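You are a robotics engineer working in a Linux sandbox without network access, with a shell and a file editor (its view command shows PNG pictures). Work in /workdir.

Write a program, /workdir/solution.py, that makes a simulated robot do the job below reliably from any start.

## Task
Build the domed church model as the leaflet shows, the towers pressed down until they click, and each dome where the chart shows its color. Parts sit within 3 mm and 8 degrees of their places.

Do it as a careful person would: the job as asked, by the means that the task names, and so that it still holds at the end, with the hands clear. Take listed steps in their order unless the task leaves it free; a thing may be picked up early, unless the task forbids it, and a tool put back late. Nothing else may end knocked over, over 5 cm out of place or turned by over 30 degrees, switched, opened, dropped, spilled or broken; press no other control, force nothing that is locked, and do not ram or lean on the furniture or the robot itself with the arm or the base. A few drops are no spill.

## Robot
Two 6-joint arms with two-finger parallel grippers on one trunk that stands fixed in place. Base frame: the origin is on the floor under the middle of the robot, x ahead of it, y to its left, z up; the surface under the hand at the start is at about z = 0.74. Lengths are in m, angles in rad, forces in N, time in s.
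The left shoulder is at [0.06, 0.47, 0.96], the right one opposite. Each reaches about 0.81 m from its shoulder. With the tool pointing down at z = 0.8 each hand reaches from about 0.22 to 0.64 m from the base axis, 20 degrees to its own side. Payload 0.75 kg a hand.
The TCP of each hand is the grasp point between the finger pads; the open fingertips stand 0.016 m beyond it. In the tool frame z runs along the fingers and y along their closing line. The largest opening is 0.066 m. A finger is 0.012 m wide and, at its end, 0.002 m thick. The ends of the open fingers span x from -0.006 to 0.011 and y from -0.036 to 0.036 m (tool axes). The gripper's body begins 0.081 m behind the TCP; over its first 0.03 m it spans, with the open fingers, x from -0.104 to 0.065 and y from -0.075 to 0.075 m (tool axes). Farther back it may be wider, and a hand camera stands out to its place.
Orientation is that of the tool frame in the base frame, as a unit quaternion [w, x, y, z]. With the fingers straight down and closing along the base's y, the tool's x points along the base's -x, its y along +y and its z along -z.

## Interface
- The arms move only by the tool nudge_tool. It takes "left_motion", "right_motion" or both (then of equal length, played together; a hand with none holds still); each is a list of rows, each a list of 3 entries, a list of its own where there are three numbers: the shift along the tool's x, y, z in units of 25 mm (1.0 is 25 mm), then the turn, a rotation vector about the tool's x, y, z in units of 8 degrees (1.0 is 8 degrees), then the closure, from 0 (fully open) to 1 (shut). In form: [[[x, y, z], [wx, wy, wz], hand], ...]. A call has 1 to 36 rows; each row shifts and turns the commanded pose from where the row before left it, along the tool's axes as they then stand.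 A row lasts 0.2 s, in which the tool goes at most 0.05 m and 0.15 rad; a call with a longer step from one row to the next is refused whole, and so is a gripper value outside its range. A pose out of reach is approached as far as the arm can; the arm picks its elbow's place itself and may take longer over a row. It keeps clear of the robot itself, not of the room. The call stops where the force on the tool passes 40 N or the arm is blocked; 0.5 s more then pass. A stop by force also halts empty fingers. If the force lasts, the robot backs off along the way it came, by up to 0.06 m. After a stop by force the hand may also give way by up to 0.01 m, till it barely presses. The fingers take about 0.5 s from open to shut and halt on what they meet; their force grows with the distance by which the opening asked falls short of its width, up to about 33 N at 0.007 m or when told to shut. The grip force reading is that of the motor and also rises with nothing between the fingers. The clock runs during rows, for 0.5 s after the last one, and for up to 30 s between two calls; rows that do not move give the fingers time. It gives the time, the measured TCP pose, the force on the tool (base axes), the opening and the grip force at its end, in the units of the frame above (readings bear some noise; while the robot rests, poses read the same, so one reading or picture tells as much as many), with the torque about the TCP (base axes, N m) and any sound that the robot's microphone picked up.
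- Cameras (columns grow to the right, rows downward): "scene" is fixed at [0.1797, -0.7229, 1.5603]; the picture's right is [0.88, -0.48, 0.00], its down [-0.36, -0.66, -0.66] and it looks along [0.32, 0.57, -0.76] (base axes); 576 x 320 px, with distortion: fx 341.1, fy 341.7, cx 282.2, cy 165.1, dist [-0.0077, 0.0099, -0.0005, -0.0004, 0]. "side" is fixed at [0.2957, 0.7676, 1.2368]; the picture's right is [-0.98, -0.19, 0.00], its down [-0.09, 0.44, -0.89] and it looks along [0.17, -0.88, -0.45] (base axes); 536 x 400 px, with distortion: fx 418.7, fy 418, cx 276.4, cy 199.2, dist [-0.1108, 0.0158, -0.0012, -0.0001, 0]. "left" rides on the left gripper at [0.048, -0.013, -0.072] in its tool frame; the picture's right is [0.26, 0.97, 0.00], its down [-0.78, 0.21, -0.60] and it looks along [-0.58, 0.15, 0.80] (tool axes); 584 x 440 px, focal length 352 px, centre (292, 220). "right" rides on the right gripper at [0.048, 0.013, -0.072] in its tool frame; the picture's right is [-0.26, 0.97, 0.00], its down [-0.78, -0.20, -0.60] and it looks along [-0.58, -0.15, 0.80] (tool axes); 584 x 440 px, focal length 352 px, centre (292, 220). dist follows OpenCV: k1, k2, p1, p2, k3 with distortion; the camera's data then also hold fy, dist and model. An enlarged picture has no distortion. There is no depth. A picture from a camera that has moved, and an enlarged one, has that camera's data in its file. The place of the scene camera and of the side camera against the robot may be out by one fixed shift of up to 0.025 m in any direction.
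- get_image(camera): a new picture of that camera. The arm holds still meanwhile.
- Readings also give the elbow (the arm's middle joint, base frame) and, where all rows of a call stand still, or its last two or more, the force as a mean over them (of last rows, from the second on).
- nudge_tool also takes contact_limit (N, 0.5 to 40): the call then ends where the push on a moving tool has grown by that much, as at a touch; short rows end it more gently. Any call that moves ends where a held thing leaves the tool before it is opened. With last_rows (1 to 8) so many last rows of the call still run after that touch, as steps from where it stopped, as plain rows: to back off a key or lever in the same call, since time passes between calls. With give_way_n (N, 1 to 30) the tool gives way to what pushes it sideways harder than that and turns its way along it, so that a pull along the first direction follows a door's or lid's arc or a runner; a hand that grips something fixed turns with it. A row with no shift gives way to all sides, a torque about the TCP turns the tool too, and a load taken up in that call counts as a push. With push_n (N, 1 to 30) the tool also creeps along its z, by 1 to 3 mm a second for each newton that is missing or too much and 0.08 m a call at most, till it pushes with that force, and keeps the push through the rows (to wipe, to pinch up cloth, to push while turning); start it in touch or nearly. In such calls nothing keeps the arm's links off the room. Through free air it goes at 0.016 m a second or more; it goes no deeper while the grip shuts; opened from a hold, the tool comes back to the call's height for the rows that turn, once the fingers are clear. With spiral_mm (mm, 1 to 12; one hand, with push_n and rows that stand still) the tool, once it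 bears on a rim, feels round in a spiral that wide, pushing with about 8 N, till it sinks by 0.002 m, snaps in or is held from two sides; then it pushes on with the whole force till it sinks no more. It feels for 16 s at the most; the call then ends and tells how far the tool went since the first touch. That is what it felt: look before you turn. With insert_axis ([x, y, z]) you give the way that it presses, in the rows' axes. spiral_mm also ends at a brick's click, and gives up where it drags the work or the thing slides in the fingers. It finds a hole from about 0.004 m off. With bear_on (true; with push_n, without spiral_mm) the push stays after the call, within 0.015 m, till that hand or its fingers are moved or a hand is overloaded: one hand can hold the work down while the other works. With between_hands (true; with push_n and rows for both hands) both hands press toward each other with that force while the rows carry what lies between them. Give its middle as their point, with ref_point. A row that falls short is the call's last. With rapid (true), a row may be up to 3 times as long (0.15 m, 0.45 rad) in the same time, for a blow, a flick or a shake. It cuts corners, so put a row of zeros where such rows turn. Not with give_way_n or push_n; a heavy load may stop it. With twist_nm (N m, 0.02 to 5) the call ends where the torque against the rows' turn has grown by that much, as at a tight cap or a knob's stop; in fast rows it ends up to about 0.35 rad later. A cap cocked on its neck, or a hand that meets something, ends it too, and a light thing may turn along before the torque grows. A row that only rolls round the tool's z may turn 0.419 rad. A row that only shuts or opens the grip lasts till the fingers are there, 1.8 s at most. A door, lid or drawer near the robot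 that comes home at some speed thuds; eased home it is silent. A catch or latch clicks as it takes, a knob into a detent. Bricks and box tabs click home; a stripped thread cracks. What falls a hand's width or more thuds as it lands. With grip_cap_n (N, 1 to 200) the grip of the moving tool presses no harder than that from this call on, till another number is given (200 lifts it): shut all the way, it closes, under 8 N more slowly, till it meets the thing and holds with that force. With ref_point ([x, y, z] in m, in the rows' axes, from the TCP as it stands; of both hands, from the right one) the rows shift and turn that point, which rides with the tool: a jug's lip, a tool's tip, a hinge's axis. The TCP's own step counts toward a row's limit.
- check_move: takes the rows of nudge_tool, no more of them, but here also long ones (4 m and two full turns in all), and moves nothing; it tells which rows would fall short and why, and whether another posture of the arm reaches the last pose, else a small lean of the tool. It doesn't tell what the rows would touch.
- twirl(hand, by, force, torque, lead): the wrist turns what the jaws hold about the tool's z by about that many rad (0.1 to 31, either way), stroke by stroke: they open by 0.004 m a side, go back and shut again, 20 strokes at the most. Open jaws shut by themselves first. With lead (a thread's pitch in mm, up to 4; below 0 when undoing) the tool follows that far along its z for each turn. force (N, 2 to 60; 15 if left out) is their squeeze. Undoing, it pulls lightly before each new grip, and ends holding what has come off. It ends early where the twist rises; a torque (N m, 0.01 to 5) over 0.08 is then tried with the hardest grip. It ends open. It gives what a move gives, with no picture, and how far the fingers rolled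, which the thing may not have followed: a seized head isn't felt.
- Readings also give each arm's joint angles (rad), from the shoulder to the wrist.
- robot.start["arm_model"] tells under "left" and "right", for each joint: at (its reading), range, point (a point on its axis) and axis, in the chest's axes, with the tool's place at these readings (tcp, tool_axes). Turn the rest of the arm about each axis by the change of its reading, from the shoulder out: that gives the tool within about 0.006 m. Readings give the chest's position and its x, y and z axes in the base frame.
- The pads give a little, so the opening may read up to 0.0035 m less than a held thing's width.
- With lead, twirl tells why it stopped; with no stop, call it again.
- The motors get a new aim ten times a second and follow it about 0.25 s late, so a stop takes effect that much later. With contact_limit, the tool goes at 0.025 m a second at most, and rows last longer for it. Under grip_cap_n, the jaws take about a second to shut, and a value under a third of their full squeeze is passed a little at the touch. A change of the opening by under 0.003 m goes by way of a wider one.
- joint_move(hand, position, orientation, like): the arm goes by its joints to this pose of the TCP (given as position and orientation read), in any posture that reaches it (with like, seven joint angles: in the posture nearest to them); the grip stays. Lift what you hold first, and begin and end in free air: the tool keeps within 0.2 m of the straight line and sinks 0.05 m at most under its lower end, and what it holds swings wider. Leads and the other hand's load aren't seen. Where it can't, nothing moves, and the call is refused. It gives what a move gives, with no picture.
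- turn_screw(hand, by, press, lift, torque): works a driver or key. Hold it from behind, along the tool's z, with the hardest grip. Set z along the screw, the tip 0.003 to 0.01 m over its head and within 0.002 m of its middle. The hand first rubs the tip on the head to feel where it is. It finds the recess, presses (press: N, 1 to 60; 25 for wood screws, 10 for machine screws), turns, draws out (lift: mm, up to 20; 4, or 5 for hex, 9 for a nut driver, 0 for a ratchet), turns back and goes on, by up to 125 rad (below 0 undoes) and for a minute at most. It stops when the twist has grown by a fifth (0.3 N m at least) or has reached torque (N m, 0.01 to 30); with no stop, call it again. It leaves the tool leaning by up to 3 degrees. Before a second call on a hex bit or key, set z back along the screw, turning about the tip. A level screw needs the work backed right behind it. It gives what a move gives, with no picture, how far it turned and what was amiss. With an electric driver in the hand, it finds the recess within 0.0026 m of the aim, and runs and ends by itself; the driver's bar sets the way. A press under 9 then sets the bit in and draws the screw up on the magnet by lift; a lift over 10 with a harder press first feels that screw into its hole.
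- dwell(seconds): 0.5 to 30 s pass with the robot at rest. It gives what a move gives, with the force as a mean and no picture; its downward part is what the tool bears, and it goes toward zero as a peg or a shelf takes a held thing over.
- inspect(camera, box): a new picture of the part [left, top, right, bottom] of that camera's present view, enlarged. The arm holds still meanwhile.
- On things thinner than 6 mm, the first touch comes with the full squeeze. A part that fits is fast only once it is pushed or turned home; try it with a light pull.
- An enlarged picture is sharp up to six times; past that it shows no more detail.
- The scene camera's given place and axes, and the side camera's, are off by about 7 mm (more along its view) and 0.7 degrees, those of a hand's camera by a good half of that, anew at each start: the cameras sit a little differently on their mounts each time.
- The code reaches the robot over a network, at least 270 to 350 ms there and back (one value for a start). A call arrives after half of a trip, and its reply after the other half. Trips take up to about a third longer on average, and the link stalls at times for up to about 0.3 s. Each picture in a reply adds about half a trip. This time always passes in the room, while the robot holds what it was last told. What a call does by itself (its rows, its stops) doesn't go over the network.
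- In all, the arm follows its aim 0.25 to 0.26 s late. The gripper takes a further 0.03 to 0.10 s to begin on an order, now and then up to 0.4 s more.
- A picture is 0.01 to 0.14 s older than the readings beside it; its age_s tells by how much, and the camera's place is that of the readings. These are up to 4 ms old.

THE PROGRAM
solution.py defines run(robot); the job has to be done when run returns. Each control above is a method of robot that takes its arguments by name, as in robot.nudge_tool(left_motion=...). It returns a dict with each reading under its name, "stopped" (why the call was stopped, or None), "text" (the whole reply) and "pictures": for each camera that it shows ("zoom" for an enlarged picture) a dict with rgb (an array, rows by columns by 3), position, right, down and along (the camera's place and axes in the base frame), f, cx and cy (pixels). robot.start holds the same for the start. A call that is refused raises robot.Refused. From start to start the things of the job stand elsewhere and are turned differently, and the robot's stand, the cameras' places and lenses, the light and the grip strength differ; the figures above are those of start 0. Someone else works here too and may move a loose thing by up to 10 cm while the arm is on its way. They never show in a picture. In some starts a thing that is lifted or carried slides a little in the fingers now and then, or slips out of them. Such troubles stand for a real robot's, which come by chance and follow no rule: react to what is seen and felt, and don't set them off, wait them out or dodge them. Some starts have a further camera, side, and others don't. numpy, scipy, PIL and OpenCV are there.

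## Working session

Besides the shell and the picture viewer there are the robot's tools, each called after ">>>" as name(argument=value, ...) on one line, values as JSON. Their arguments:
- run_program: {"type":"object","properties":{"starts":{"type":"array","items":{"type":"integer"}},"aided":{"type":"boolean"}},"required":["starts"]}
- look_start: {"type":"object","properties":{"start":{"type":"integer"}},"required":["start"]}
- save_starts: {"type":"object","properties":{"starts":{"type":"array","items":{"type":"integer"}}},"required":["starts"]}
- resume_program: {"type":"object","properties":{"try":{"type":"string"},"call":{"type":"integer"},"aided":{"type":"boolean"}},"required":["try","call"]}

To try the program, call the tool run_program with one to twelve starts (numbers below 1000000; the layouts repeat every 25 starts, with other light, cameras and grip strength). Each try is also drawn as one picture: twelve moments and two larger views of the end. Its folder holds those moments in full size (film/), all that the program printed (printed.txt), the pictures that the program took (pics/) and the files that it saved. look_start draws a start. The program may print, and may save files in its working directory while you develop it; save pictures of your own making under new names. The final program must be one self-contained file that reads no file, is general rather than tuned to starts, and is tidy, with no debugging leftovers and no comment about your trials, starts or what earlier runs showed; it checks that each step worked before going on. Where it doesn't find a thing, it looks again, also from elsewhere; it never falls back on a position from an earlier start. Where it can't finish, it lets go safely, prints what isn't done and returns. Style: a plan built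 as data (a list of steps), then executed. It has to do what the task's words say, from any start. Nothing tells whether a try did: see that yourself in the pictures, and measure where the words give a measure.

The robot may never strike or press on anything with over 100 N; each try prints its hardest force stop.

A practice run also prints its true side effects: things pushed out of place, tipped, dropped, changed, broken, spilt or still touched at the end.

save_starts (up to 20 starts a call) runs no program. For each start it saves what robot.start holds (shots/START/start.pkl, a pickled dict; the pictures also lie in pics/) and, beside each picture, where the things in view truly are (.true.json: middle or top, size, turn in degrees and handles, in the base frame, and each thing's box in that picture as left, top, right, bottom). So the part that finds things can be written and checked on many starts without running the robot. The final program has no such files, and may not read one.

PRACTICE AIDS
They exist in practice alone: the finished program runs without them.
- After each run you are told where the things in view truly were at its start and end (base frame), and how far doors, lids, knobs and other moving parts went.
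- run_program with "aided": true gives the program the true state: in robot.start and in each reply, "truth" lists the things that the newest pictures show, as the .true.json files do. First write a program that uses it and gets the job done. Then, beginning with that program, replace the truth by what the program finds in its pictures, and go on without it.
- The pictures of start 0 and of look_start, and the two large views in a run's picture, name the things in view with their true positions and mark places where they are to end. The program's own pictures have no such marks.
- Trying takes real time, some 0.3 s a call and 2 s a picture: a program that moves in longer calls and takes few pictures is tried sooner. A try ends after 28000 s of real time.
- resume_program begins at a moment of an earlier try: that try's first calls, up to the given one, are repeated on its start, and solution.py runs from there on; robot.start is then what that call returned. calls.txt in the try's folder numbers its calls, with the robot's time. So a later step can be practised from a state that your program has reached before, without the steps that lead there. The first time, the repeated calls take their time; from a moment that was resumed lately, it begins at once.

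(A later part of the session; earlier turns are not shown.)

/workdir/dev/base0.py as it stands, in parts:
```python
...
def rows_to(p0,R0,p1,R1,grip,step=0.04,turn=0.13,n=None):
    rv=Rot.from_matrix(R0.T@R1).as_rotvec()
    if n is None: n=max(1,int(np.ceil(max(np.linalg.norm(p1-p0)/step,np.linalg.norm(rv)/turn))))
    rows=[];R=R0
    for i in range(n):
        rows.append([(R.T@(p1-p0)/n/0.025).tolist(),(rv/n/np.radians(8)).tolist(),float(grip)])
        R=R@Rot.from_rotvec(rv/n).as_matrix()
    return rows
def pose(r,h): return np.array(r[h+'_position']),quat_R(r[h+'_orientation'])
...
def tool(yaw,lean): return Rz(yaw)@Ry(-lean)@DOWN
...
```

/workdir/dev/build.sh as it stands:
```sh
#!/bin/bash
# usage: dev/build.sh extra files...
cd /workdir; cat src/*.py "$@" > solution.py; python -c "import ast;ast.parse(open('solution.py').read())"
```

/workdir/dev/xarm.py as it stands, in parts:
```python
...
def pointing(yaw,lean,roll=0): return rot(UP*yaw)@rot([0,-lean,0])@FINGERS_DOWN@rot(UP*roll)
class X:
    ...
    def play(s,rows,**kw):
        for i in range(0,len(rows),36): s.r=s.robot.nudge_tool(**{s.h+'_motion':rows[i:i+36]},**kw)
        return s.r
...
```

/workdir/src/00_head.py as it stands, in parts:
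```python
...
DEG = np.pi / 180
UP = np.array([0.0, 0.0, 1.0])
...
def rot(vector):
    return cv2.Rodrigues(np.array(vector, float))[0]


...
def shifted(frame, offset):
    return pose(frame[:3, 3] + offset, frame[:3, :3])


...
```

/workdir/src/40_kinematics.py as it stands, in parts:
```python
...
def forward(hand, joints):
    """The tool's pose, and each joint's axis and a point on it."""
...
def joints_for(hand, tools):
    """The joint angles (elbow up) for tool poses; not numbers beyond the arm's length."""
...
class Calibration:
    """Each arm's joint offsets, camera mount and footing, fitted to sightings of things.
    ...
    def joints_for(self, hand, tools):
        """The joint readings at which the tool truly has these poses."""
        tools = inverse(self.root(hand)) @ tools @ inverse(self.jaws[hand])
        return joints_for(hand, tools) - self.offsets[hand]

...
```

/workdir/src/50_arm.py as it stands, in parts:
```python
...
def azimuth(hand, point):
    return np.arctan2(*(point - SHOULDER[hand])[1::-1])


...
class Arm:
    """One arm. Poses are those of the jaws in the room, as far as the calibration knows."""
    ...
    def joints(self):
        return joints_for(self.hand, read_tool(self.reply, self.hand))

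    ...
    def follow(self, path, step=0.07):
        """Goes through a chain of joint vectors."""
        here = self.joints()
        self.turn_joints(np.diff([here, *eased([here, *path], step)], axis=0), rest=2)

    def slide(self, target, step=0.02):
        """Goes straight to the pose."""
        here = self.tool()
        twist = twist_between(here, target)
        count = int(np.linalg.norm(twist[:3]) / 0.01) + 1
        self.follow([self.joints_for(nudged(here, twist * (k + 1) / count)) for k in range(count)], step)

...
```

```bash
cd /workdir && cat runs/017_start5/printed.txt | cut -c1-420 | head -70; echo ======; cat runs/016_start0/printed.txt | cut -c1-420 | head -50
```

```text
  pre (0, 0) t62 e [ 0.3  1.3 -1. ] [-0.2  0.4  0.1] lag [-1.2 -0.2  0.7] F [-3.9 -4.4  0.9] w40.0 g0  
gripped t65 e [ 0.8  1.8 -0.8] [-0.1  0.2  0.1] lag [-0.7  0.3  0.9] F [-1.8 -1.6  4.9] w17.7 g33  
drag t66 e [ 0.7  2.2 -0.8] [-0.7  0.6 -0.2] lag [ 3.2 -8.3  0.9] F [-12.5 -13.8   6.9] w17.7 g33  
drag t68 e [ 1.6  3.2 -0.9] [-0.9  0.7 -1.2] lag [  8.1 -16.3   0.7] F [-14.  -18.    9.5] w17.6 g33  
drag t70 e [ 3.8  6.7 -0.8] [-1.1  0.4 -1.6] lag [ 14.3 -21.7   0.9] F [-12.  -17.    7.7] w17.7 g33  
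drag t72 e [ 5.9 10.9 -0.6] [-1.   0.2 -2.2] lag [ 20.4 -26.5   1. ] F [-10.9 -16.7   7.4] w17.7 g34  
drag t74 e [ 7.8 15.6 -0.6] [-1.1  0.2 -2.9] lag [ 26.3 -30.8   1. ] F [-10.9 -18.2   7.8] w17.6 g33  
drag t76 e [ 9.4 20.8 -0.5] [-1.1  0.  -3.6] lag [ 31.9 -34.6   1.1] F [ -8.9 -17.4   6.6] w17.6 g33  
drag t78 e [ 9.9 22.9 -0.5] [-1.2 -0.1 -4.3] lag [ 36.4 -41.4   1.1] F [ -6.2 -17.9   6.5] w17.6 g33  
open t80 e [ 1.3 35.8  0.1] [-0.6 -0.9 -2.8] lag [ 27.9 -28.5   1.7] F [ 0.3 -7.7  1.9] w40.5 g3  
======
short tower [ 502.5 -271.9  740.7] 163 0.58
  at t18 e [-1.1  0.5 -0.5] [-0.  -0.2  0.3] lag [-1.5  4.9  2.6] F [-0.8  1.   1.4] w49.1 g0  
  lifted t23 e [ -5.    0.6 132.8] [-0.4  1.6  1.1] lag [ -4.3   2.1 -14.5] F [-0.1  0.2 -2.1] w27.7 g33  
  lifted short tower inhand d [-2.7  1.8  0.7  0.7 -4.  -1. ] score 0.32 sd [0.2 0.3 0.4 0.5 0.6 0.4]
  hover short tower inhand d [-0.1 -0.  -0.4  0.1 -0.7  0. ] score 0.32 sd [0.2 0.2 0.4 0.5 0.6 0.4]
  base seen 0.53 [-1.7 -0.1 -0.4 -0.2  0.   0.1]
  pre (2.5, 0) t35 e [ 0.4  0.3 14.3] [-0.   0.1 -0. ] lag [-3.1  0.5 -0.9] F [-3.7 -4.2 -0.1] w27.7 g33  
  spiral t40 e [5.  1.5 4.1] [ 0.7 -1.8 -0. ] lag [ -1.5   2.2 -10.8] F [-1.7 -2.6  2.6] w27.7 g32 stopped in row 3 (right hand): it sank and bears again, or is held from two sides; the commanded pose is now the measured one {'the right tool went since the first touch': [0.0018, 0.0008, -0.007], 'stopped in row 3 (right hand)': 'it sank and bears again, or is held from two sides; the commanded pose is now the measure
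     [0.0018, 0.0008, -0.007] / chest position: [-0.0002, 0.0, 0.9599] / chest axes: [[1.0, 0.0, 0.0001], [0.0, 1.0, 0.0], [-0.0001, 0.0, 1.0]] / stopped in row 3 (right hand): it sank and bears again, or is held from two sides; the commanded pose is now the measured one
  in inhand d [ 3.1 -0.1 -3.   0.6  8.1  0.4] score 0.34 sd [0.2 0.3 0.5 0.7 0.7 0.4]
  relaxed t42 e [4.9 1.4 4.7] [ 0.7 -1.8 -0. ] lag [ -1.6   2.1 -18.3] F [ 2.8  2.6 -3.8] w27.7 g33  
  open t44 e [ 3.6 -0.2  4.6] [ 0.2 -1.3 -0.2] lag [ -2.8   0.4 -18.4] F [ 0.1 -1.4  0.4] w44.5 g0  
  up t47 e [537.3 -45.2 171.9] [0. 0. 0.] lag [ -3.5  -0.9 -28. ] F [ 0.6  1.  -2.7] w44.5 g0  
  sync t48 e [535.5 -46.8 181.8] [0. 0. 0.] lag [ -1.6  -1.8 -10.2] F [-4.1 -4.  -0.3] w44.5 g0  
      church model base [0.461, -0.094, 0.763] -90.0 0 [0.74, 0.786]
      short tower [0.539, -0.041, 0.803] 136.0 0 [0.775, 0.83]
short tower [ 264.  -223.9  740.6] -180 0.61
  at t60 e [-0.8 -0.5 -0.3] [ 0.2 -0.   0.1] lag [-0.9 -0.7 -1.2] F [0.  0.4 1.3] w49.3 g0  
  lifted t65 e [ -4.1  -0.5 138.4] [-0.8  1.8  1. ] lag [ -1.9  -3.1 -12.8] F [-0.4  0.7 -2.3] w27.6 g33  
  lifted short tower inhand d [-0.3  0.9 -0.7  0.2 -1.6 -0.9] score 0.38 sd [0.2 0.2 0.4 0.3 0.5 0.4]
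  hover short tower inhand d [-0.   0.1 -0.  -0.  -0.1 -0.2] score 0.37 sd [0.2 0.2 0.4 0.4 0.5 0.4]
  base seen 0.39 [-1.1  0.1  0.3 -0.1 -0.1  0. ]
  pre (-2, 2) t75 e [ 0.2  1.3 15.9] [ 0.1 -0.1  0.2] lag [-1.4 -2.3 -3.4] F [0.6 0.4 0.9] w27.6 g33  
  spiral t83 e [-0.4 -0.   1.1] [ 0.5 -0.9 -0.2] lag [ -0.1  -5.3 -18. ] F [-1.3 -1.8  4.1] w27.6 g33 stopped in row 3 (right hand): it sank and bears again, or is held from two sides; the commanded pose is now the measured one {'the right tool went since the first touch': [0.0004, -0.0041, -0.0119], 'heard': 'snap', 'stopped in row 3 (right hand)': 'it sank and bears again, or is held from two sides; the commanded p
     41, -0.0119] / chest position: [-0.0002, 0.0, 0.9599] / chest axes: [[1.0, 0.0, 0.0001], [0.0, 1.0, 0.0], [-0.0001, 0.0, 1.0]] / heard: snap / stopped in row 3 (right hand): it sank and bears again, or is held from two sides; the commanded pose is now the measured one
  in inhand d [-0.  -0.  -0.2  0.1 -0.3 -0. ] score 0.36 sd [0.2 0.3 0.4 0.4 0.5 0.4]
  relaxed t86 e [-0.9 -0.6  2.6] [ 0.2 -0.8 -0.2] lag [ -0.6  -5.9 -24.6] F [ 3.3  2.7 -4. ] w27.6 g32  {'heard': 'pop'}
  open t88 e [-2.5 -0.9  3.1] [ 0.3 -0.2 -0.1] lag [ -2.2  -6.3 -24.2] F [ 1.3  2.9 -0.7] w44.5 g0  
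  up t90 e [ 393.4 -185.1  175.2] [0. 0. 0.] lag [ -3.9  -8.5 -28.4] F [ 1.   0.2 -1.3] w44.5 g0  
  sync t91 e [ 390.5 -187.5  182.6] [0. 0. 0.] lag [ -2.7  -2.7 -12.9] F [-0.9 -0.5 -1.4] w44.5 g0  
      church model base [0.461, -0.095, 0.763] -90.0 0 [0.74, 0.786]
      short tower [0.4, -0.183, 0.803] 135.0 0 [0.775, 0.83]
      short tower [0.539, -0.041, 0.803] 136.0 0 [0.775, 0.83]
purple dome [ 548.2 -367.4  739.7] -172 0.43
  at t101 e [-1.4 -1.1  0.4] [ 0.   0.1 -0.1] lag [-2.5 -1.9 -4.6] F [-0.7  0.8  1.7] w49.1 g0  
  lifted t106 e [ -5.9   0.9 134.7] [0.2 2.1 0.6] lag [ -6.4  -3.1 -20.6] F [-0.2 -0.1 -2.7] w26.7 g33  
  lifted purple dome inhand d [ 0.2  0.6 -1.   0.1 -1.9 -0.6] score 0.56 sd [0.1 0.2 0.4 0.6 0.9 0.5]
  hover purple dome inhand d [-0.2 -0.1 -0.6  0.5 -1.3  0.3] score 0.43 sd [0.2 0.3 0.4 0.7 1.2 0.6]
  base seen 0.46 [-1.3 -0.2 -1.  -0.1  0.1 -0.1]
  pre (0, -3) t118 e [-1.2  1.9  3. ] [-0.  -0.2  0.4] lag [ -5.2   1.1 -24.8] F [2.6 3.5 0.1] w26.7 g33  {'heard': 'snap'}
  spiral t136 e [-2.4 -1.2  2. ] [ 1.1 -2.  -2.4] lag [ -6.8   1.3 -25.3] F [9.2 4.2 6.8] w26.7 g33  {'the right tool went since the first touch': [-0.0018, -0.0005, -0.0007]}
     632, -0.2812, 1.0923] / right joints allow a turn about the tool's z of: [2.967, -2.967] / the right tool went since the first touch: [-0.0018, -0.0005, -0.0007] / chest position: [-0.0001, 0.0, 0.9599] / chest axes: [[1.0, 0.0, 0.0], [0.0, 1.0, 0.0], [0.0, 0.0, 1.0]]
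  in inhand d [-0.3 -0.2 -0.1 -0.2 -0.8 -1. ] score 0.44 sd [0.2 0.3 0.4 0.7 1.2 0.6]
  relaxed t139 e [-3.4 -2.2  2.4] [ 0.7 -1.7 -2.3] lag [ -7.7   0.3 -33. ] F [ 7.   2.1 -2.5] w26.7 g32  
  open t141 e [-12.7   1.5   1.5] [ 0.  -0.8 -1.5] lag [-17.    3.9 -34.1] F [-1.6 -3.2  0.5] w45.3 g0  
  up t143 e [519.1 -33.1 221.3] [0. 0. 0.] lag [-22.4  12.7 -31.7] F [-1.3 -1.9 -0.2] w45.0 g0  
Traceback (most recent call last):
```

```bash
cd /workdir && ls runs/024_start3 runs/023_start3; python - <<'E'
import pickle,numpy as np
np.set_printoptions(precision=1,suppress=True,linewidth=230)
o=pickle.load(open('runs/024_start3/log.pkl','rb'))
for log in o:
    A=np.array([l[0] for l in log])*1e3; Q=np.array([l[1] for l in log])*1e3; Q2=np.array([l[2] for l in log])*1e3
    for j in (0,3,4):
        dq=Q[1:,j]-Q2[:-1,j]; da=np.diff(A[:,j]); gap=(A-Q)[1:,j]; pre=A[1:,j]-Q2[:-1,j]
        k=np.argsort(pre)
        print('joint',j); print(' pre ',pre[k][::2]); print(' dq  ',dq[k][::2])
        for s in (1,-1):
            m=s*dq>1.0
            print('   edge',s,gap[m].mean().round(2),gap[m].std().round(2),m.sum())
E
```

```text
runs/023_start3:
calls.txt
film.png
log.pkl
printed.txt
solution.py

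runs/024_start3:
calls.txt
film.png
log.pkl
printed.txt
solution.pyTraceback (most recent call last):
  File "<stdin>", line 5, in <module>
TypeError: 'int' object is not iterable
```

```bash
cd /workdir && for r in 021_start1 021_start3 022_start3 023_start3 023_start4 024_start3; do echo $r; tail -12 runs/$r/solution.py | head -3 | cut -c1-160; done; python - <<'E'
import pickle,numpy as np,glob
np.set_printoptions(precision=1,suppress=True,linewidth=230)
for f in sorted(glob.glob('runs/02[2-4]*/log.pkl')):
    o=pickle.load(open(f,'rb'))
    if not isinstance(o,list) or len(o)!=2 or len(o[0])!=70: continue
    print(f)
    for log in o:
        A=np.array([l[0] for l in log])*1e3; Q=np.array([l[1] for l in log])*1e3; Q2=np.array([l[2] for l in log])*1e3
        for j in (0,3,4):
            dq=Q[1:,j]-Q2[:-1,j]; da=np.diff(A[:,j]); gap=(A-Q)[1:,j]; pre=A[1:,j]-Q2[:-1,j]
            k=np.argsort(pre)
            print('joint',j); print(' pre ',pre[k][::2]); print(' dq  ',dq[k][::2])
            for s in (1,-1):
                m=s*dq>1.0
                print('   edge',s,gap[m].mean().round(2),gap[m].std().round(2),m.sum())
    break
E
```

```text
021_start1
    for p,lean in(([0.50,-0.25,0.93],0),([0.60,-0.08,0.92],30)):
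        a.follow([a.joints_for(pose(p,pointing(azimuth('right',np.array(p)),lean*DEG)))])
        q0=joints_for('right',a.aim); q=q0.copy(); d=np.ones(6); span=np.array([12,32,24,18,18,14])*1e-3; log=[]
021_start3
    for p,lean in(([0.50,-0.25,0.93],0),([0.60,-0.08,0.92],30)):
        a.follow([a.joints_for(pose(p,pointing(azimuth('right',np.array(p)),lean*DEG)))])
        q0=joints_for('right',a.aim); q=q0.copy(); d=np.ones(6); span=np.array([12,32,24,18,18,14])*1e-3; log=[]
022_start3
    for i in range(8):
        a.play(seg(0,0.014,2),1); a.play(seg(0.014,0,6),1); rec('two calls')
    for i in range(8):
023_start3
import pickle
def run(robot):
    c=Calibration(robot.start); a=Arm(robot,'right',c); out={}
023_start4
import pickle
def run(robot):
    c=Calibration(robot.start); a=Arm(robot,'right',c); out={}
024_start3
    p=np.array([0.50,-0.25,0.95]); Q=2*np.pi/4096
    a.follow([a.joints_for(pose(p,pointing(azimuth('right',p),10*DEG)))])
    q0=joints_for('right',a.aim)
```

```bash
cd /workdir && python - <<'E'
import pickle,numpy as np,glob
np.set_printoptions(precision=1,suppress=True,linewidth=260)
for f in ['runs/021_start3/log.pkl']:
    o=pickle.load(open(f,'rb'))
    for log in o:
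        A=np.array([l[0] for l in log])*1e3; Q=np.array([l[1] for l in log])*1e3; Q2=np.array([l[2] for l in log])*1e3
        for j in (0,3,4):
            dq=Q[1:,j]-Q2[:-1,j]; da=np.diff(A[:,j]); gap=(A-Q)[1:,j]; pre=A[1:,j]-Q2[:-1,j]
            k=np.argsort(pre)
            print('joint',j); print(' pre ',pre[k][::2]); print(' dq  ',dq[k][::2])
            for s in (1,-1):
                m=s*dq>1.0
                print('   edge',s,gap[m].mean().round(2),gap[m].std().round(2),m.sum())
E
tail -16 runs/024_start3/solution.py; tail -22 runs/023_start3/solution.py
```

```text
joint 0
 pre  [-7.9 -6.7 -6.1 -5.1 -4.7 -4.1 -3.7 -3.3 -2.8 -2.6 -2.5 -2.1 -1.7 -1.3 -1.  -0.5 -0.   0.7  1.   1.3  1.7  1.9  2.1  2.4  2.9  3.1  3.7  4.   4.1  4.2  5.2  5.3  6.1  6.9  7.3]
 dq   [-3.8 -3.9 -1.7 -4.6 -1.  -0.4 -2.6 -0.2 -0.7 -0.2  0.1  0.7 -0.  -0.5  0.6  0.6  0.9 -0.3  0.9 -0.3  0.6 -0.7  0.2  1.4  0.9  5.6  1.   1.6  0.4  0.8  0.2  0.7  6.2  3.8  5.5]
   edge 1 1.85 1.66 13
   edge -1 -2.06 1.47 15
joint 3
 pre  [-14.8 -12.1 -11.2 -10.5 -10.4  -9.9  -8.8  -8.6  -8.4  -7.6  -7.2  -5.8  -4.2  -4.1  -3.7  -3.1  -2.3  -1.9  -1.5  -0.4  -0.2  -0.    0.    0.2   0.6   1.4   1.8   2.9   3.3   4.2   4.8   5.8   6.1   6.9  12.5]
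 dq   [-10.3  -5.4 -11.9  -0.1  -2.9  -6.8   1.1  -0.8  -5.2   1.   -4.9  -1.2  -1.9  -0.1  -0.   -2.    1.1   0.4   0.9  -0.2  -0.1  -0.6   1.6   0.    0.4   0.4   2.5   4.    4.7   3.5   1.9   6.3   3.1   8.8  11.9]
   edge 1 -0.61 2.94 22
   edge -1 -4.41 2.54 21
joint 4
 pre  [-21.7 -14.5 -13.9 -13.5 -13.3 -12.3 -12.  -11.9 -11.6 -11.2 -10.7 -10.2 -10.1  -9.3  -9.1  -8.8  -8.4  -7.8  -6.8  -6.2  -5.8  -5.7  -5.1  -4.   -1.8  -1.   -0.4   0.6   1.3   2.    2.2   3.9   4.8   5.5   9.3]
 dq   [-9.  -5.4 -2.6 -3.7 -3.6 -2.5  3.2  0.7 -1.7  1.4 -6.5 -4.9  0.4  1.1 -0.7 -1.9 -4.  -4.4 -0.5  0.6  3.2  0.3  2.  -2.7 -0.8  1.8  0.4  2.6  5.8  1.2  3.7 -0.   5.  10.8  7.5]
   edge 1 -6.27 5.14 26
   edge -1 -7.11 3.42 24
joint 0
 pre  [-8.3 -7.4 -6.9 -6.  -5.6 -5.1 -4.6 -4.6 -4.5 -4.2 -4.1 -3.9 -3.6 -3.5 -3.3 -3.1 -2.9 -2.5 -2.1 -1.8 -1.7  0.   0.9  1.4  1.8  2.6  2.7  3.   3.6  4.5  5.1  5.3  5.3  5.6  6.6]
 dq   [-4.1 -3.1 -4.4 -3.5 -1.2 -3.4 -1.  -1.5 -0.7 -0.2 -1.4 -0.2  0.1 -0.3 -0.1 -0.3  0.4 -0.8 -0.8 -0.2  0.1  1.2  0.3  0.5  0.1  0.3  0.3 -0.8  3.1  3.5  2.6  3.7  4.3  2.8  4.4]
   edge 1 1.49 1.18 16
   edge -1 -2.93 1.05 15
joint 3
 pre  [-11.5  -8.1  -6.6  -5.7  -4.9  -4.5  -2.9  -2.6  -1.5  -0.4   0.    0.7   1.2   1.6   2.    2.9   3.1   3.4   3.7   3.9   4.3   4.5   5.1   5.9   6.2   6.8   7.2   7.6   7.7   8.3   9.4   9.7  10.3  13.1  14.8]
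 dq   [-9.6 -7.2 -1.3 -8.2 -0.7 -3.4  2.7 -6.5 -1.4  0.3 -1.5 -2.   1.6  2.5 -2.9 -0.8  1.   0.5 -0.1 -2.2 -0.3  0.1 -0.2  1.   0.3  1.5  1.7  8.8  3.8 -0.   2.  10.5  4.3  1.9 10.6]
   edge 1 3.33 3.92 22
   edge -1 1.4 3.11 23
joint 4
 pre  [-36.2 -30.1 -27.1 -26.5 -24.2 -23.6 -22.9 -22.9 -22.7 -21.3 -20.8 -19.  -18.8 -16.8 -16.6 -16.4 -16.1 -15.2 -15.1 -14.4 -13.7 -13.  -12.7 -11.6 -11.2 -10.8 -10.3  -8.7  -8.4  -7.5  -7.3  -7.   -5.2  -4.2  -3.7]
 dq   [-15.2  -4.6 -13.4  -8.7   5.9  -1.2  -0.7  -6.5   3.4   1.    6.1  -8.7  -0.   -8.8  -1.3  -4.2   0.6  -3.7   6.   -5.7   5.    0.8  10.5   2.3   7.8   4.2   4.3   7.1   8.6   5.2   9.2   2.2   1.8   4.6   3. ]
   edge 1 -17.2 6.32 35
   edge -1 -13.24 5.99 24

import pickle
def run(robot):
    c=Calibration(robot.start); a=Arm(robot,'right',c); out={}
    p=np.array([0.50,-0.25,0.95]); Q=2*np.pi/4096
    a.follow([a.joints_for(pose(p,pointing(azimuth('right',p),10*DEG)))])
    q0=joints_for('right',a.aim)
    def to(q): return list(a.rows_to(forward('right',q)[0]))
    def rec(key): out.setdefault(key,[]).append(np.r_[a.joints()-q0,twist_between(a.aim,read_tool(a.reply,'right'))[:3]])
    for j in (0,2,1,4):
        e=np.eye(6)[j]
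        for s in (0,0,0.3,0.6,0.9,1.2,1.5,2.0,2.7,0):
            rows=to(q0-e*26*Q)
            for k in range(1,25): rows+=to(q0-e*Q*(26+s*k))
            a.play(rows+to(q0-e*26*Q)+to(q0),1); rec(j)
    pickle.dump(out,open('log.pkl','wb'))
                    self.set_down(hold, goal)


def run(robot):
    try:
        Builder(robot).build()
    except Trouble as trouble:
        print("Not done:", trouble)


import pickle
def run(robot):
    c=Calibration(robot.start); a=Arm(robot,'right',c); out={}
    p=np.array([0.50,-0.25,0.90])
    a.follow([a.joints_for(pose(p,pointing(azimuth('right',p),10*DEG)))])
    A=a.aim.copy()
    def seg(z0,z1,n): return [r for k in range(1,n+1) for r in a.rows_to(shifted(A,UP*(z0+(z1-z0)*k/n)))]
    def rec(key): out.setdefault(key,[]).append(np.r_[twist_between(A,read_tool(a.reply,'right'))[:3],read_joints(a.reply,'right')-joints_for('right',a.aim),a.reply['t']/1000])
    for key,h,up,down,rest in (('28/2/6',.028,2,6,1),('28/2/16',.028,2,16,1),('14/2/6 rest 12',.014,2,6,12),('14/2/16',.014,2,16,1),('14/16/2',.014,16,2,1),('14/2/10',.014,2,10,1),('14/2/30',.014,2,30,1),('28/2/32',.028,2,32,1),('28/2/6 again',.028,2,6,1)):
        for i in range(6):
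            a.play(seg(0,h,up)+seg(h,0,down),rest); rec(key)
    pickle.dump(out,open('log.pkl','wb'))
```

```bash
cd /workdir && cat > dev/x10.py <<'E'


import pickle
def run(robot):
    c=Calibration(robot.start); a=Arm(robot,'right',c); out=[]
    for p,lean in (([0.45,-0.25,0.88],10),([0.60,-0.02,0.88],38)):
        p=np.array(p); T=pose(p,pointing(azimuth('right',p),lean*DEG))
        a.follow([a.joints_for(shifted(T,UP*0.03))]); a.slide(T,0.008)
        for e in (np.array([0,0,0,2,2,0])*1e-3,np.array([1,0,0,0,0,0])*1e-3):
            q=joints_for('right',a.aim); log=[]
            for s in [1]*7+[-1]*13+[1]*13:
                q=q+s*e; a.play(list(a.rows_to(forward('right',q)[0])),1); log.append((joints_for('right',a.aim),a.joints(),a.tool()[:3,3]))
            out.append(log)
    pickle.dump(out,open('log.pkl','wb'))
E
dev/build.sh dev/x10.py
```

```text
(no output)
```

>>> run_program(starts=[3,5], aided=true)

```text
start 3: the program ran to its end; ended at 179 s after 136 calls; force stops 0; side effects: none; picture: runs/027_start3/film.png
truly, at the start (base frame, m): church model base middle [0.514, -0.242, 0.763], turned 84.0 degrees; small dome middle [0.354, -0.477, 0.766], turned -119.0 degrees; small dome middle [0.632, -0.044, 0.766], turned 156.0 degrees; small dome middle [0.373, -0.617, 0.766], turned -14.0 degrees; small dome middle [0.483, 0.048, 0.766], turned -179.0 degrees; large dome middle [0.315, -0.139, 0.77], turned -94.0 degrees; large dome middle [0.711, -0.488, 0.77], turned -74.0 degrees; large dome middle [0.312, -0.038, 0.77], turned -92.0 degrees; large dome middle [0.687, -0.315, 0.77], turned -24.0 degrees; tent spire middle [0.475, -0.558, 0.773], turned 159.0 degrees; top dome middle [0.693, -0.436, 0.763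], turned 92.0 degrees; model tree middle [0.398, 0.138, 0.762], turned -98.0 degrees; short tower middle [0.557, 0.064, 0.767], turned -112.0 degrees; short tower middle [0.33, -0.301, 0.767], turned -64.0 degrees; short tower middle [0.543, 0.14, 0.767], turned 79.0 degrees; short tower middle [0.381, -0.562, 0.767], turned -25.0 degrees
truly, at the end (base frame, m): church model base middle [0.514, -0.242, 0.763], turned 84.0 degrees; small dome middle [0.354, -0.477, 0.766], turned -119.0 degrees; small dome middle [0.632, -0.044, 0.766], turned 156.0 degrees; small dome middle [0.373, -0.617, 0.766], turned -14.0 degrees; small dome middle [0.483, 0.048, 0.766], turned -179.0 degrees; large dome middle [0.315, -0.139, 0.77], turned -94.0 degrees; large dome middle [0.711, -0.488, 0.77], turned -74.0 degrees; large dome middle [0.312, -0.038, 0.77], turned -92.0 degrees; large dome middle [0.687, -0.315, 0.77], turned -24.0 degrees; tent spire middle [0.475, -0.558, 0.773], turned 159.0 degrees; top dome middle [0.693, -0.436, 0.763], turned 92.0 degrees; model tree middle [0.398, 0.138, 0.762], turned -98.0 degrees; short tower middle [0.557, 0.064, 0.767], turned -112.0 degrees; short tower middle [0.33, -0.301, 0.767], turned -64.0 degrees; short tower middle [0.543, 0.14, 0.767], turned 79.0 degrees; short tower middle [0.381, -0.562, 0.767], turned -25.0 degrees

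start 5: the program ran to its end; ended at 191 s after 136 calls; force stops 0; side effects: none; picture: runs/027_start5/film.png
truly, at the start (base frame, m): church model base middle [0.53, 0.005, 0.763], turned -90.0 degrees; small dome middle [0.655, -0.361, 0.766], turned -74.0 degrees; small dome middle [0.314, 0.141, 0.766], turned 130.0 degrees; small dome middle [0.494, -0.334, 0.766], turned 87.0 degrees; small dome middle [0.619, 0.224, 0.766], turned -112.0 degrees; large dome middle [0.349, 0.073, 0.77], turned -154.0 degrees; large dome middle [0.403, -0.232, 0.77], turned -123.0 degrees; large dome middle [0.517, 0.194, 0.77], turned -114.0 degrees; large dome middle [0.335, -0.282, 0.77], turned 107.0 degrees; tent spire middle [0.628, -0.293, 0.773], turned -116.0 degrees; top dome middle [0.562, -0.42, 0.763], turned 49.0 degrees; model tree middle [0.441, 0.222, 0.762], turned -86.0 degrees; short tower middle [0.343, 0.345, 0.767], turned 15.0 degrees; short tower middle [0.355, -0.065, 0.767], turned 103.0 degrees; short tower middle [0.319, -0.006, 0.767], turned 100.0 degrees; short tower middle [0.321, -0.35, 0.767], turned -173.0 degrees
truly, at the end (base frame, m): church model base middle [0.53, 0.005, 0.763], turned -90.0 degrees; small dome middle [0.655, -0.361, 0.766], turned -74.0 degrees; small dome middle [0.314, 0.141, 0.766], turned 130.0 degrees; small dome middle [0.494, -0.334, 0.766], turned 87.0 degrees; small dome middle [0.619, 0.224, 0.766], turned -112.0 degrees; large dome middle [0.349, 0.073, 0.77], turned -154.0 degrees; large dome middle [0.403, -0.232, 0.77], turned -123.0 degrees; large dome middle [0.517, 0.194, 0.77], turned -114.0 degrees; large dome middle [0.335, -0.282, 0.77], turned 107.0 degrees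; tent spire middle [0.628, -0.293, 0.773], turned -116.0 degrees; top dome middle [0.562, -0.42, 0.763], turned 49.0 degrees; model tree middle [0.441, 0.222, 0.762], turned -86.0 degrees; short tower middle [0.343, 0.345, 0.767], turned 15.0 degrees; short tower middle [0.355, -0.065, 0.767], turned 103.0 degrees; short tower middle [0.319, -0.006, 0.767], turned 100.0 degrees; short tower middle [0.321, -0.35, 0.767], turned -173.0 degrees
```

```bash
cd /workdir && python - <<'E'
import pickle,numpy as np,glob
np.set_printoptions(precision=1,suppress=True,linewidth=260,formatter={'float':lambda v:'%5.1f'%v})
for f in sorted(glob.glob('runs/027*/log.pkl')):
    o=pickle.load(open(f,'rb'))
    for k,log in enumerate(o):
        A=np.array([l[0] for l in log])*1e3; Q=np.array([l[1] for l in log])*1e3
        for j in ((3,4),(0,))[k%2]:
            print(f[5:15],k,'j',j,'gap',(A-Q)[:,j]); print('                  dq      ',np.diff(Q[:,j]))
E
```

```text
027_start3 0 j 3 gap [ -3.9  -4.9  -0.9  -1.0   1.0   0.0   1.4  -0.6  -1.3  -2.7  -4.7  -6.5   0.6  -2.7  -4.8   1.6  -0.2  -2.3  -4.6  -1.7  -1.3   0.0   2.1   3.2   5.2   3.8   5.8  -0.1   1.7  -2.1   0.1   1.7   3.7]
                  dq       [  3.0  -2.1   2.1   0.0   3.0   0.6   0.0  -1.3  -0.7  -0.0   0.0  -9.2   1.3  -0.0  -8.5  -0.0   0.0   0.2  -4.7   1.4   0.8  -0.0   0.7   0.1   3.5   0.0   8.0  -0.0   5.9  -0.2   0.4   0.0]
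027_start3 0 j 4 gap [ -3.5  -0.6   3.4   0.3   2.4   4.3   3.4   2.0  -5.0  -4.3  -6.3  -8.3  -7.8  -3.9  -5.6  -6.5  -8.6 -10.6 -12.4  -0.8  -1.1  -1.2   1.3   1.1   4.2  -6.4  -4.8  -3.3  -1.2  -0.1   2.3  -6.4  -4.7]
                  dq       [ -0.8  -2.1   5.3  -0.3   0.3   2.7  -0.5   4.9  -2.5  -0.2   0.1  -2.7  -5.7  -0.2  -1.3   0.2  -0.1  -0.1 -13.7   2.4   2.0  -0.4   2.1  -1.0  12.4   0.3   0.7  -0.2   1.1  -0.6  10.8   0.1]
027_start3 1 j 0 gap [  0.3   1.3   1.1   2.2   2.9   2.0   0.1  -0.8  -0.9  -1.9  -3.1  -3.1  -1.4  -3.3  -4.2  -5.1  -3.3  -4.6  -2.6  -3.6  -2.3  -2.2  -1.0  -0.1   1.6   2.8   3.7   3.8   4.6   1.9   2.6   3.6   3.4]
                  dq       [  0.2   1.1   0.1   0.2   2.0   2.8   0.0  -1.0   0.1  -0.1  -0.9  -2.9   1.1   0.0  -0.2  -2.7   0.0  -2.8  -0.1  -0.2   0.8   0.0   0.0  -0.6  -0.3   0.0   1.0   0.1   4.0   0.1   0.1   1.1]
027_start3 2 j 3 gap [  3.8   4.9   0.7   2.7  -0.4   2.5   3.5   1.2  -0.8  -5.1  -4.5  -2.0  -4.1  -5.1  -7.4   0.2  -1.6  -3.6  -4.6   1.5  -1.6   0.4   2.4   4.3   2.4  -2.8  -0.7   0.3  -0.6   1.2   7.3   9.2  13.7]
                  dq       [  1.0   6.2   0.1   4.8  -1.0   1.2   0.1  -0.0   2.7  -2.7  -4.6   0.1  -0.9   0.2  -9.7   0.1  -0.0  -1.0  -8.3   5.3   0.0   0.0  -0.1   4.0   7.2  -0.1   1.0   3.0   0.1  -4.3   0.1  -2.4]
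027_start3 2 j 4 gap [-16.5  -6.1  -2.5   0.2  -7.6  -2.1   3.4   2.2  -0.3 -10.0 -13.7  -6.5  -9.1 -11.9 -16.1 -18.2 -20.2 -23.8 -24.3 -24.4 -17.6 -15.3 -11.5 -10.5 -30.6 -21.5 -18.7  -3.9  -7.9  -4.8 -25.2 -18.7 -11.0]
                  dq       [ -8.2  -1.8  -0.5   9.6  -3.3  -3.6  -0.6   0.2   7.9   1.5  -9.0   0.5   0.9   2.4  -0.1   0.2   1.4  -1.2  -2.1  -4.6  -0.5  -1.6   0.8  22.4  -7.4  -1.0 -12.6   5.8  -0.9  22.3  -4.4  -5.9]
027_start3 3 j 0 gap [  0.6   2.2   1.8   2.3   2.2   2.9   3.1   2.2   1.2   0.2  -0.5  -2.2  -3.0  -3.5  -1.7  -2.5  -2.7  -0.7  -1.6  -2.3  -2.2  -0.1   1.0   2.1   3.1   3.2   3.5   2.0   3.6   2.3   3.2   1.1   2.1]
                  dq       [ -0.6   1.4   0.5   1.1   0.3   0.9  -0.1   0.0   0.0  -0.3   0.6  -0.1  -0.5  -2.8  -0.2  -0.8  -3.0  -0.1  -0.2   0.8  -1.1  -0.1  -0.1   0.0   0.9   0.7   2.5  -0.6   2.3   0.1   3.1   0.0]
027_start5 0 j 3 gap [-19.6 -15.5 -15.9 -11.5 -14.9 -12.9 -12.7 -14.8 -16.9 -19.8 -21.6 -16.2 -18.8 -21.6 -16.1 -17.9 -20.1 -20.1 -19.5 -21.5 -19.6 -17.5 -14.7 -12.4 -10.5 -17.1 -15.0 -11.8  -9.7  -7.8  -9.1  -9.9  -8.1]
                  dq       [ -2.3   2.6  -2.6   5.6   0.0   1.7   0.2   0.1   0.7   0.0  -7.5   0.7   0.7  -7.6  -0.0   0.0  -1.8  -2.7   0.0  -0.0   0.0  -0.9  -0.1  -0.0   8.7   0.0  -1.3  -0.0   0.0   3.4   2.9   0.0]
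027_start5 0 j 4 gap [ -4.0   2.1   3.9   5.9   7.5  10.1   6.1   4.9   3.2  -0.1  -2.4   1.7  -2.3  -6.6  -1.6  -3.0  -5.3   1.0  -1.3  -3.2  -1.7   0.3  -1.5   0.1   2.4   1.7   4.3   0.6   2.9   4.8   5.3  -1.8   0.1]
                  dq       [ -4.3   0.3  -0.1   0.4  -0.5   5.8  -0.7  -0.5   1.3   0.4  -6.2   2.1   2.2  -7.1  -0.4   0.1  -8.2   0.2  -0.1   0.5   0.1   3.6   0.5  -0.4   2.8  -0.5   5.6  -0.3   0.0   1.6   9.2   0.0]
027_start5 1 j 0 gap [ -0.3   0.7   0.9   1.9   2.7   1.2   2.1   1.0  -0.0  -0.9  -2.0  -2.9  -3.9  -2.9   0.1  -1.0  -1.9  -1.5  -2.4  -2.8  -1.7  -0.8   0.5   1.2   0.1   0.8   0.4   1.5   2.1   3.3   1.4   2.5  -0.6]
                  dq       [  0.1   0.7   0.2   0.1   2.6   0.0   0.2  -0.1   0.0  -0.1   0.0  -0.1  -1.9  -3.9   0.0   0.0  -1.6   0.0  -0.7   0.1   0.0  -0.1   0.1   2.2   0.2   1.3   0.0   0.2   0.0   2.8   0.0   4.0]
027_start5 2 j 3 gap [ -6.7  -5.3  -6.5  -6.1  -4.0 -11.7  -9.6 -11.6 -14.1 -10.7  -8.6 -10.3 -12.3 -12.0 -11.8 -10.6 -12.3 -14.3 -10.5 -12.3 -10.0  -8.8  -5.5 -11.3  -9.2  -7.2  -9.7  -7.7  -7.0  -4.9  -8.4  -6.3  -4.8]
                  dq       [  0.8   2.9   1.5  -0.0   9.8  -0.1   0.0   0.4  -5.4  -4.2   0.0  -0.1  -2.3  -2.3  -3.4   0.0  -0.1  -6.0   0.1  -0.7   1.1  -1.3   7.5   0.1   0.0   4.5   0.0   1.2  -0.1   5.5  -0.0   0.6]
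027_start5 2 j 4 gap [-10.1  -9.9  -7.7 -13.3 -12.3  -7.7  -5.8  -7.1  -8.0 -12.0 -11.1 -12.7 -15.3 -21.5 -20.8 -10.1 -10.1 -10.0  -6.9  -8.3  -9.9 -10.5  -3.0  -2.6  -1.4   2.0  -9.3  -6.9  -6.6  -5.1  -4.6  -3.7  -5.6]
                  dq       [  2.0  -0.3   7.7   0.8  -2.4  -0.1  -0.5  -1.3   2.1  -3.0  -0.2   0.4   4.4  -2.5 -12.9  -1.8  -2.3  -4.9  -0.9   3.8   2.4  -5.3   1.4   1.0  -1.6  13.1  -0.2   1.6   0.6   1.3   1.3   3.8]
027_start5 3 j 0 gap [  1.0   1.9   2.8   4.1   3.2   2.2   3.1   2.0   1.3  -0.0  -1.1  -1.9  -2.7  -2.6  -3.6  -1.5  -3.3  -3.0  -1.9  -2.5  -1.6  -0.6   0.8   1.4   1.6   2.1   1.4  -0.5   1.0   2.0   2.3   2.8   2.6]
                  dq       [  0.0   0.1  -0.3   2.0   1.9   0.1   0.1  -0.2   0.2   0.1  -0.2  -0.1  -1.1  -0.1  -3.0   0.7  -1.2  -2.1  -0.4   0.0   0.0  -0.4   0.4   0.8   0.6   1.7   2.8  -0.4   0.0   0.7   0.4   1.2]
```

```bash
cd /workdir && python - <<'E'
exec(open('dev/lib2.py').read())
np.set_printoptions(precision=1,suppress=True,linewidth=260,formatter={'float':lambda v:'%5.1f'%v})
for f in sorted(glob.glob('runs/027*/log.pkl')):
    o=pickle.load(open(f,'rb'))
    for k,log in enumerate(o):
        if k%2: continue
        A=np.array([forward('right',l[0])[0][:3,3] for l in log])*1e3; P=np.array([l[2] for l in log])*1e3
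        R=rot(-UP*log[0][0][0]); 
        for n,X in (('aim',A),('pos',P)):
            X=(X-X[0])@R.T
            for i in range(3): print(f[5:15],k,n,'rtz'[i],X[:,i])
E
sed -n 1,12p runs/027_start3/calls.txt | cut -c1-250
```

```text
027_start3 0 aim r [  0.0  -0.4  -0.8  -1.2  -1.6  -2.0  -2.4  -2.0  -1.6  -1.2  -0.8  -0.4  -0.0   0.4   0.8   1.2   1.6   2.0   2.4   2.8   2.4   2.0   1.6   1.2   0.8   0.4  -0.0  -0.4  -0.8  -1.2  -1.6  -2.0  -2.4]
027_start3 0 aim t [  0.0   0.3   0.6   0.9   1.2   1.5   1.9   1.5   1.2   0.9   0.6   0.3  -0.0  -0.3  -0.6  -0.9  -1.2  -1.5  -1.8  -2.1  -1.8  -1.5  -1.2  -0.9  -0.6  -0.3  -0.0   0.3   0.6   0.9   1.2   1.6   1.9]
027_start3 0 aim z [  0.0  -0.1  -0.1  -0.2  -0.3  -0.3  -0.4  -0.3  -0.3  -0.2  -0.1  -0.1  -0.0   0.1   0.1   0.2   0.3   0.3   0.4   0.5   0.4   0.3   0.3   0.2   0.1   0.1  -0.0  -0.1  -0.1  -0.2  -0.3  -0.3  -0.4]
027_start3 0 pos r [  0.0  -0.2  -1.7  -2.4  -2.4  -2.7  -3.0  -3.2  -3.6  -3.5  -3.4  -3.4  -3.0  -2.5  -2.5  -1.5  -1.4  -1.3  -1.3   1.4   0.2  -0.1  -0.2  -0.4  -0.6  -2.6  -2.6  -2.7  -2.6  -2.6  -2.8  -4.8  -4.7]
027_start3 0 pos t [  0.0   0.4   0.6   0.6   0.6   0.9   0.9   0.9   0.9   0.9   1.0   1.0   0.4   0.4   0.5  -0.3  -0.2  -0.3  -0.2  -1.0  -0.5  -0.5  -0.5  -0.5  -0.7   0.1   0.1   1.2   1.3   2.1   2.0   1.9   1.8]
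027_start3 0 pos z [  0.0  -0.8  -1.9  -2.5  -2.6  -3.0  -2.9  -3.0  -3.2  -3.2  -3.3  -3.3  -3.3  -3.3  -3.4  -3.3  -3.3  -3.4  -3.4  -3.0  -3.4  -3.5  -3.6  -3.7  -3.9  -4.2  -4.1  -4.0  -4.1  -4.2  -4.3  -4.4  -4.4]
027_start3 2 aim r [  0.0  -0.3  -0.6  -0.9  -1.3  -1.6  -1.9  -1.6  -1.3  -0.9  -0.6  -0.3   0.0   0.3   0.6   0.9   1.3   1.6   1.9   2.2   1.9   1.6   1.3   1.0   0.6   0.3   0.0  -0.3  -0.6  -0.9  -1.3  -1.6  -1.9]
027_start3 2 aim t [  0.0   0.2   0.5   0.8   1.1   1.4   1.6   1.4   1.1   0.8   0.5   0.3  -0.0  -0.3  -0.6  -0.8  -1.1  -1.4  -1.7  -1.9  -1.7  -1.4  -1.1  -0.8  -0.6  -0.3  -0.0   0.3   0.5   0.8   1.1   1.4   1.6]
027_start3 2 aim z [  0.0  -0.2  -0.5  -0.7  -1.0  -1.2  -1.4  -1.2  -1.0  -0.7  -0.5  -0.2  -0.0   0.2   0.5   0.7   1.0   1.2   1.4   1.7   1.4   1.2   1.0   0.7   0.5   0.2  -0.0  -0.3  -0.5  -0.7  -1.0  -1.2  -1.4]
027_start3 2 pos r [  0.0  -0.8  -1.1  -2.4  -2.9  -2.8  -3.5  -3.6  -3.6  -2.8  -2.9  -1.5  -1.4  -1.3  -1.1   0.5   0.6   0.7   0.9   1.2   1.3   1.3   1.2   1.4   0.6   0.6   0.6  -0.6  -0.8  -0.8  -1.0  -1.1  -2.4]
027_start3 2 pos t [  0.0   0.1   0.9   0.8   1.6   1.6   1.6   1.5   1.5   1.7   1.4   0.6   0.5   0.4   0.3  -1.3  -1.4  -1.4  -1.4  -2.6  -2.0  -2.0  -2.0  -1.9  -1.4  -0.8  -0.7  -0.6  -0.0  -0.1  -0.4  -0.4   0.6]
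027_start3 2 pos z [  0.0  -3.0  -3.5  -6.5  -6.2  -6.1  -7.7  -7.8  -7.7  -5.7  -5.4  -4.3  -4.3  -3.9  -3.5  -0.3  -0.4  -0.2   0.4   0.6  -0.3  -0.5  -0.8  -1.0   0.6  -0.4  -0.6  -4.5  -4.7  -4.9  -1.4  -2.8  -6.4]
027_start5 0 aim r [  0.0  -0.4  -0.8  -1.2  -1.6  -2.0  -2.3  -2.0  -1.6  -1.2  -0.8  -0.4  -0.0   0.4   0.8   1.2   1.6   2.0   2.4   2.7   2.4   2.0   1.6   1.2   0.8   0.4  -0.0  -0.4  -0.8  -1.2  -1.6  -2.0  -2.4]
027_start5 0 aim t [  0.0   0.3   0.6   0.9   1.2   1.5   1.8   1.5   1.2   0.9   0.6   0.3  -0.0  -0.3  -0.6  -0.9  -1.2  -1.5  -1.8  -2.1  -1.8  -1.5  -1.2  -0.9  -0.6  -0.3  -0.0   0.3   0.6   0.9   1.2   1.5   1.8]
027_start5 0 aim z [  0.0  -0.1  -0.1  -0.2  -0.3  -0.3  -0.4  -0.3  -0.3  -0.2  -0.1  -0.1  -0.0   0.1   0.1   0.2   0.3   0.3   0.4   0.5   0.4   0.3   0.3   0.2   0.1   0.1  -0.0  -0.1  -0.2  -0.2  -0.3  -0.3  -0.4]
027_start5 0 pos r [  0.0  -1.4  -1.7  -2.1  -2.3  -2.6  -3.1  -3.2  -3.3  -3.6  -3.5  -2.0  -2.4  -2.5  -1.2  -1.3  -1.2   0.0  -0.1  -0.0   0.1   0.2  -0.7  -0.5  -0.6  -0.7  -0.9  -2.4  -2.4  -2.4  -2.5  -4.5  -4.5]
027_start5 0 pos t [  0.0   0.7   1.0   0.8   1.4   1.4   1.9   1.9   1.8   1.7   1.7   0.7   0.7   0.6  -0.2  -0.2  -0.2  -0.9  -1.0  -1.0  -1.0  -1.0  -1.2  -1.0  -0.9   0.5   0.5   0.7   0.7   0.7   0.7   1.8   1.8]
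027_start5 0 pos z [  0.0  -1.9  -2.2  -2.3  -2.5  -2.5  -3.0  -3.2  -3.3  -3.6  -3.5  -3.2  -3.3  -3.4  -3.3  -3.4  -3.4  -3.1  -3.2  -3.3  -3.2  -3.2  -3.6  -3.5  -3.6  -3.7  -3.8  -4.1  -4.2  -4.2  -4.3  -4.7  -4.7]
027_start5 2 aim r [  0.0  -0.3  -0.6  -0.9  -1.3  -1.6  -1.9  -1.6  -1.3  -0.9  -0.6  -0.3   0.0   0.3   0.6   0.9   1.3   1.6   1.9   2.2   1.9   1.6   1.3   0.9   0.6   0.3   0.0  -0.3  -0.6  -0.9  -1.3  -1.6  -1.9]
027_start5 2 aim t [  0.0   0.2   0.5   0.8   1.1   1.3   1.6   1.3   1.1   0.8   0.5   0.2  -0.0  -0.3  -0.6  -0.8  -1.1  -1.4  -1.6  -1.9  -1.6  -1.4  -1.1  -0.8  -0.6  -0.3  -0.0   0.3   0.5   0.8   1.1   1.4   1.6]
027_start5 2 aim z [  0.0  -0.2  -0.5  -0.7  -1.0  -1.2  -1.5  -1.2  -1.0  -0.7  -0.5  -0.3  -0.0   0.2   0.5   0.7   1.0   1.2   1.5   1.7   1.5   1.2   1.0   0.7   0.5   0.2  -0.0  -0.3  -0.5  -0.7  -1.0  -1.2  -1.5]
027_start5 2 pos r [  0.0  -0.1  -2.4  -3.7  -3.6  -3.4  -3.4  -3.4  -3.4  -3.3  -3.3  -3.3  -3.2  -3.0  -2.8  -0.3  -0.4  -0.6  -0.2  -0.3  -0.6  -0.8  -0.7  -1.4  -1.2  -1.4  -3.2  -3.2  -3.5  -3.4  -4.6  -4.5  -4.7]
027_start5 2 pos t [  0.0   0.2   0.1   0.9   0.9   2.0   2.0   2.0   1.8   1.2   1.2   1.2   1.3   0.3   0.4  -0.0  -0.0   0.0  -0.7  -0.8  -1.0  -0.9  -0.8   0.3   0.2   0.2   1.0   1.0   1.0   1.0   2.1   2.2   2.2]
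027_start5 2 pos z [  0.0  -0.6  -5.2  -6.2  -6.2  -6.3  -6.5  -6.7  -7.1  -6.3  -6.5  -6.6  -6.6  -6.4  -6.1  -4.4  -4.8  -5.2  -5.8  -6.0  -6.2  -6.3  -7.0  -7.7  -7.8  -8.1  -9.7  -9.8 -10.1 -10.0 -10.5 -10.3 -10.4]
1 3.5 s nudge_tool
2 7.3 s nudge_tool
3 8.6 s nudge_tool
4 9.8 s nudge_tool
5 11.0 s nudge_tool
6 12.2 s nudge_tool
7 13.5 s nudge_tool
8 14.7 s nudge_tool
9 15.9 s nudge_tool
10 17.1 s nudge_tool
11 18.4 s nudge_tool
12 19.6 s nudge_tool
```

```bash
cd /workdir && tail -22 runs/025_start3/trace.txt | cut -c1-200; cat runs/025_start3/printed.txt; tail -8 runs/025_start3/calls.txt; grep -h "load" runs/025_start*/trace.txt | awk '{print}' | python -c "
import sys,re
for l in sys.stdin:
    m=re.search(r'\((.*)\|(.*)\)',l)
    if not m: continue
    a=[float(x) for x in m.group(1).split()]; b=[float(x) for x in m.group(2).split()]
    if max(map(abs,a))>2.6 or max(map(abs,b))>4: print(l.rstrip())
"; nproc; free -m
```

```text
 818   #62 part (0.1 0.3 0.9|0.0 -0.2 0.0) s0.44
 824     settle [1.8 -0.7 2.0] [0.2 -0.5 -0.3] (-0.2 -0.5 -0.3|-0.4 -0.2 -0.0) 
 829 SET DOWN [307.  40.]
 837     go (-1.9 0.4 0.3|0.1 -0.3 0.1) 
 837   #63 load (-0.3 0.1 -0.9|-0.9 -0.7 1.5) s0.51 w30.6
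 841     slide (0.0 0.3 -2.4|-0.2 0.4 -0.0) F[0 0 1] 
 844     settle [0.7 -1.0 0.4] (-0.5 -1.1 0.4|-0.2 0.0 -0.3) 
 846     sink 8.4 (0.6 -0.4 5.3|-0.3 -0.2 0.0)  F[-2  4 10] 
 847     relax (0.0 -0.1 0.1|-0.0 0.0 -0.0) F[-1  1  4] 
 850     open (-0.1 0.2 0.1|0.1 0.1 -0.2) F[0 1 0] 
 852   #64 part (0.2 -0.2 0.9|-0.1 -0.0 -0.0) s0.66
 852 PICK tree [307.  38.] right lean -0 cost 0.5
 866     go (1.6 -0.7 -5.3|-0.2 0.6 0.1) 
 879     go (1.7 -2.2 0.3|-0.4 0.1 0.2) 
 879   #65 part (-0.6 0.9 0.3|-0.2 -0.0 -0.0) s0.65
 882     slide (0.0 -0.3 -0.1|-0.0 -0.0 0.3) F[0 0 2] 
 884     slide (-1.4 -1.9 -2.0|-0.1 0.3 -0.4) F[ 0 -2  1] 
 884   #66 part (0.1 0.0 0.6|0.1 -0.3 0.0) s0.52
 890     settle [1.8 -0.3 0.2] [-0.2 -0.6 -0.1] (0.5 -0.5 -0.1|0.1 0.2 0.1) 
 894 MOUNT tree [ 597. -354.  754.]
 913 TROUBLE stopped in row 25 (right hand): the held thing left the tool; the commanded pose is now the measured one #66 last scores [0.66, 0.65, 0.52]
Not done: stopped in row 25 (right hand): the held thing left the tool; the commanded pose is now the measured one
built 7 pics 67 real 735s  913 TROUBLE stopped in row 25 (right hand): the held thing left the tool; the commanded pose is now the measured one #66 last scores [0.66, 0.65, 0.52] Not done: stopped in row 25 (right hand): the held thing left the tool; the commanded pose is now the measured one
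382 887.0 s nudge_tool
383 889.5 s nudge_tool
384 890.7 s nudge_tool
385 892.5 s nudge_tool
386 894.5 s nudge_tool
387 901.8 s nudge_tool
388 907.4 s nudge_tool
389 913.0 s nudge_tool
 300   #35 load (-2.5 0.4 0.5|-1.1 -6.1 0.3) s0.26 w27.5
 308   #36 load (2.5 -0.3 0.1|0.5 4.7 -0.3) s0.30 w27.5
 479   #46 load (-3.6 -0.7 -3.8|0.8 -0.6 0.1) s0.34 w40.1
 602   #53 load (0.1 -0.6 0.5|-6.1 1.8 -8.2) s0.36 w26.7
 711   #59 load (1.1 0.9 -0.1|3.7 2.0 9.5) s0.20 w35.0
 717   #60 load (-0.4 -0.8 -0.1|3.9 -1.1 4.7) s0.24 w35.0
 515   #41 load (1.2 -0.2 -0.4|-1.5 -1.0 -7.0) s0.50 w26.7
1420   #129 load (1.0 0.7 0.3|2.8 0.1 10.0) s0.35 w20.9
 230   #24 load (-1.8 0.2 -3.1|-0.1 -0.5 0.1) s0.40 w33.5
 488   #41 load (0.2 0.7 -1.1|5.3 -0.7 13.2) s0.29 w27.1
 761   #58 load (0.8 1.2 2.3|1.7 -1.8 9.7) s0.27 w21.0
 764   #59 load (0.0 -0.4 -0.3|2.3 -0.1 4.4) s0.35 w21.0
 784   #60 load (1.2 0.4 -0.5|2.7 -0.8 8.3) s0.35 w27.2
1221   #85 load (-1.6 2.3 2.6|1.6 2.0 9.5) s0.22 w21.1
1230   #86 load (0.0 -1.1 -0.7|6.1 -0.2 6.7) s0.32 w21.1
 457   #34 load (1.4 0.0 3.1|-0.1 0.8 -0.2) s0.43 w40.2
 651   #45 load (2.4 0.0 -0.3|5.9 0.7 11.1) s0.39 w27.0
 729   #50 load (1.6 -0.7 -0.4|-8.8 1.0 -9.1) s0.30 w35.1
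2
               total        used        free      shared  buff/cache   available
Mem:            3984         215        3860          13          66        3769
Swap:              0           0           0
```

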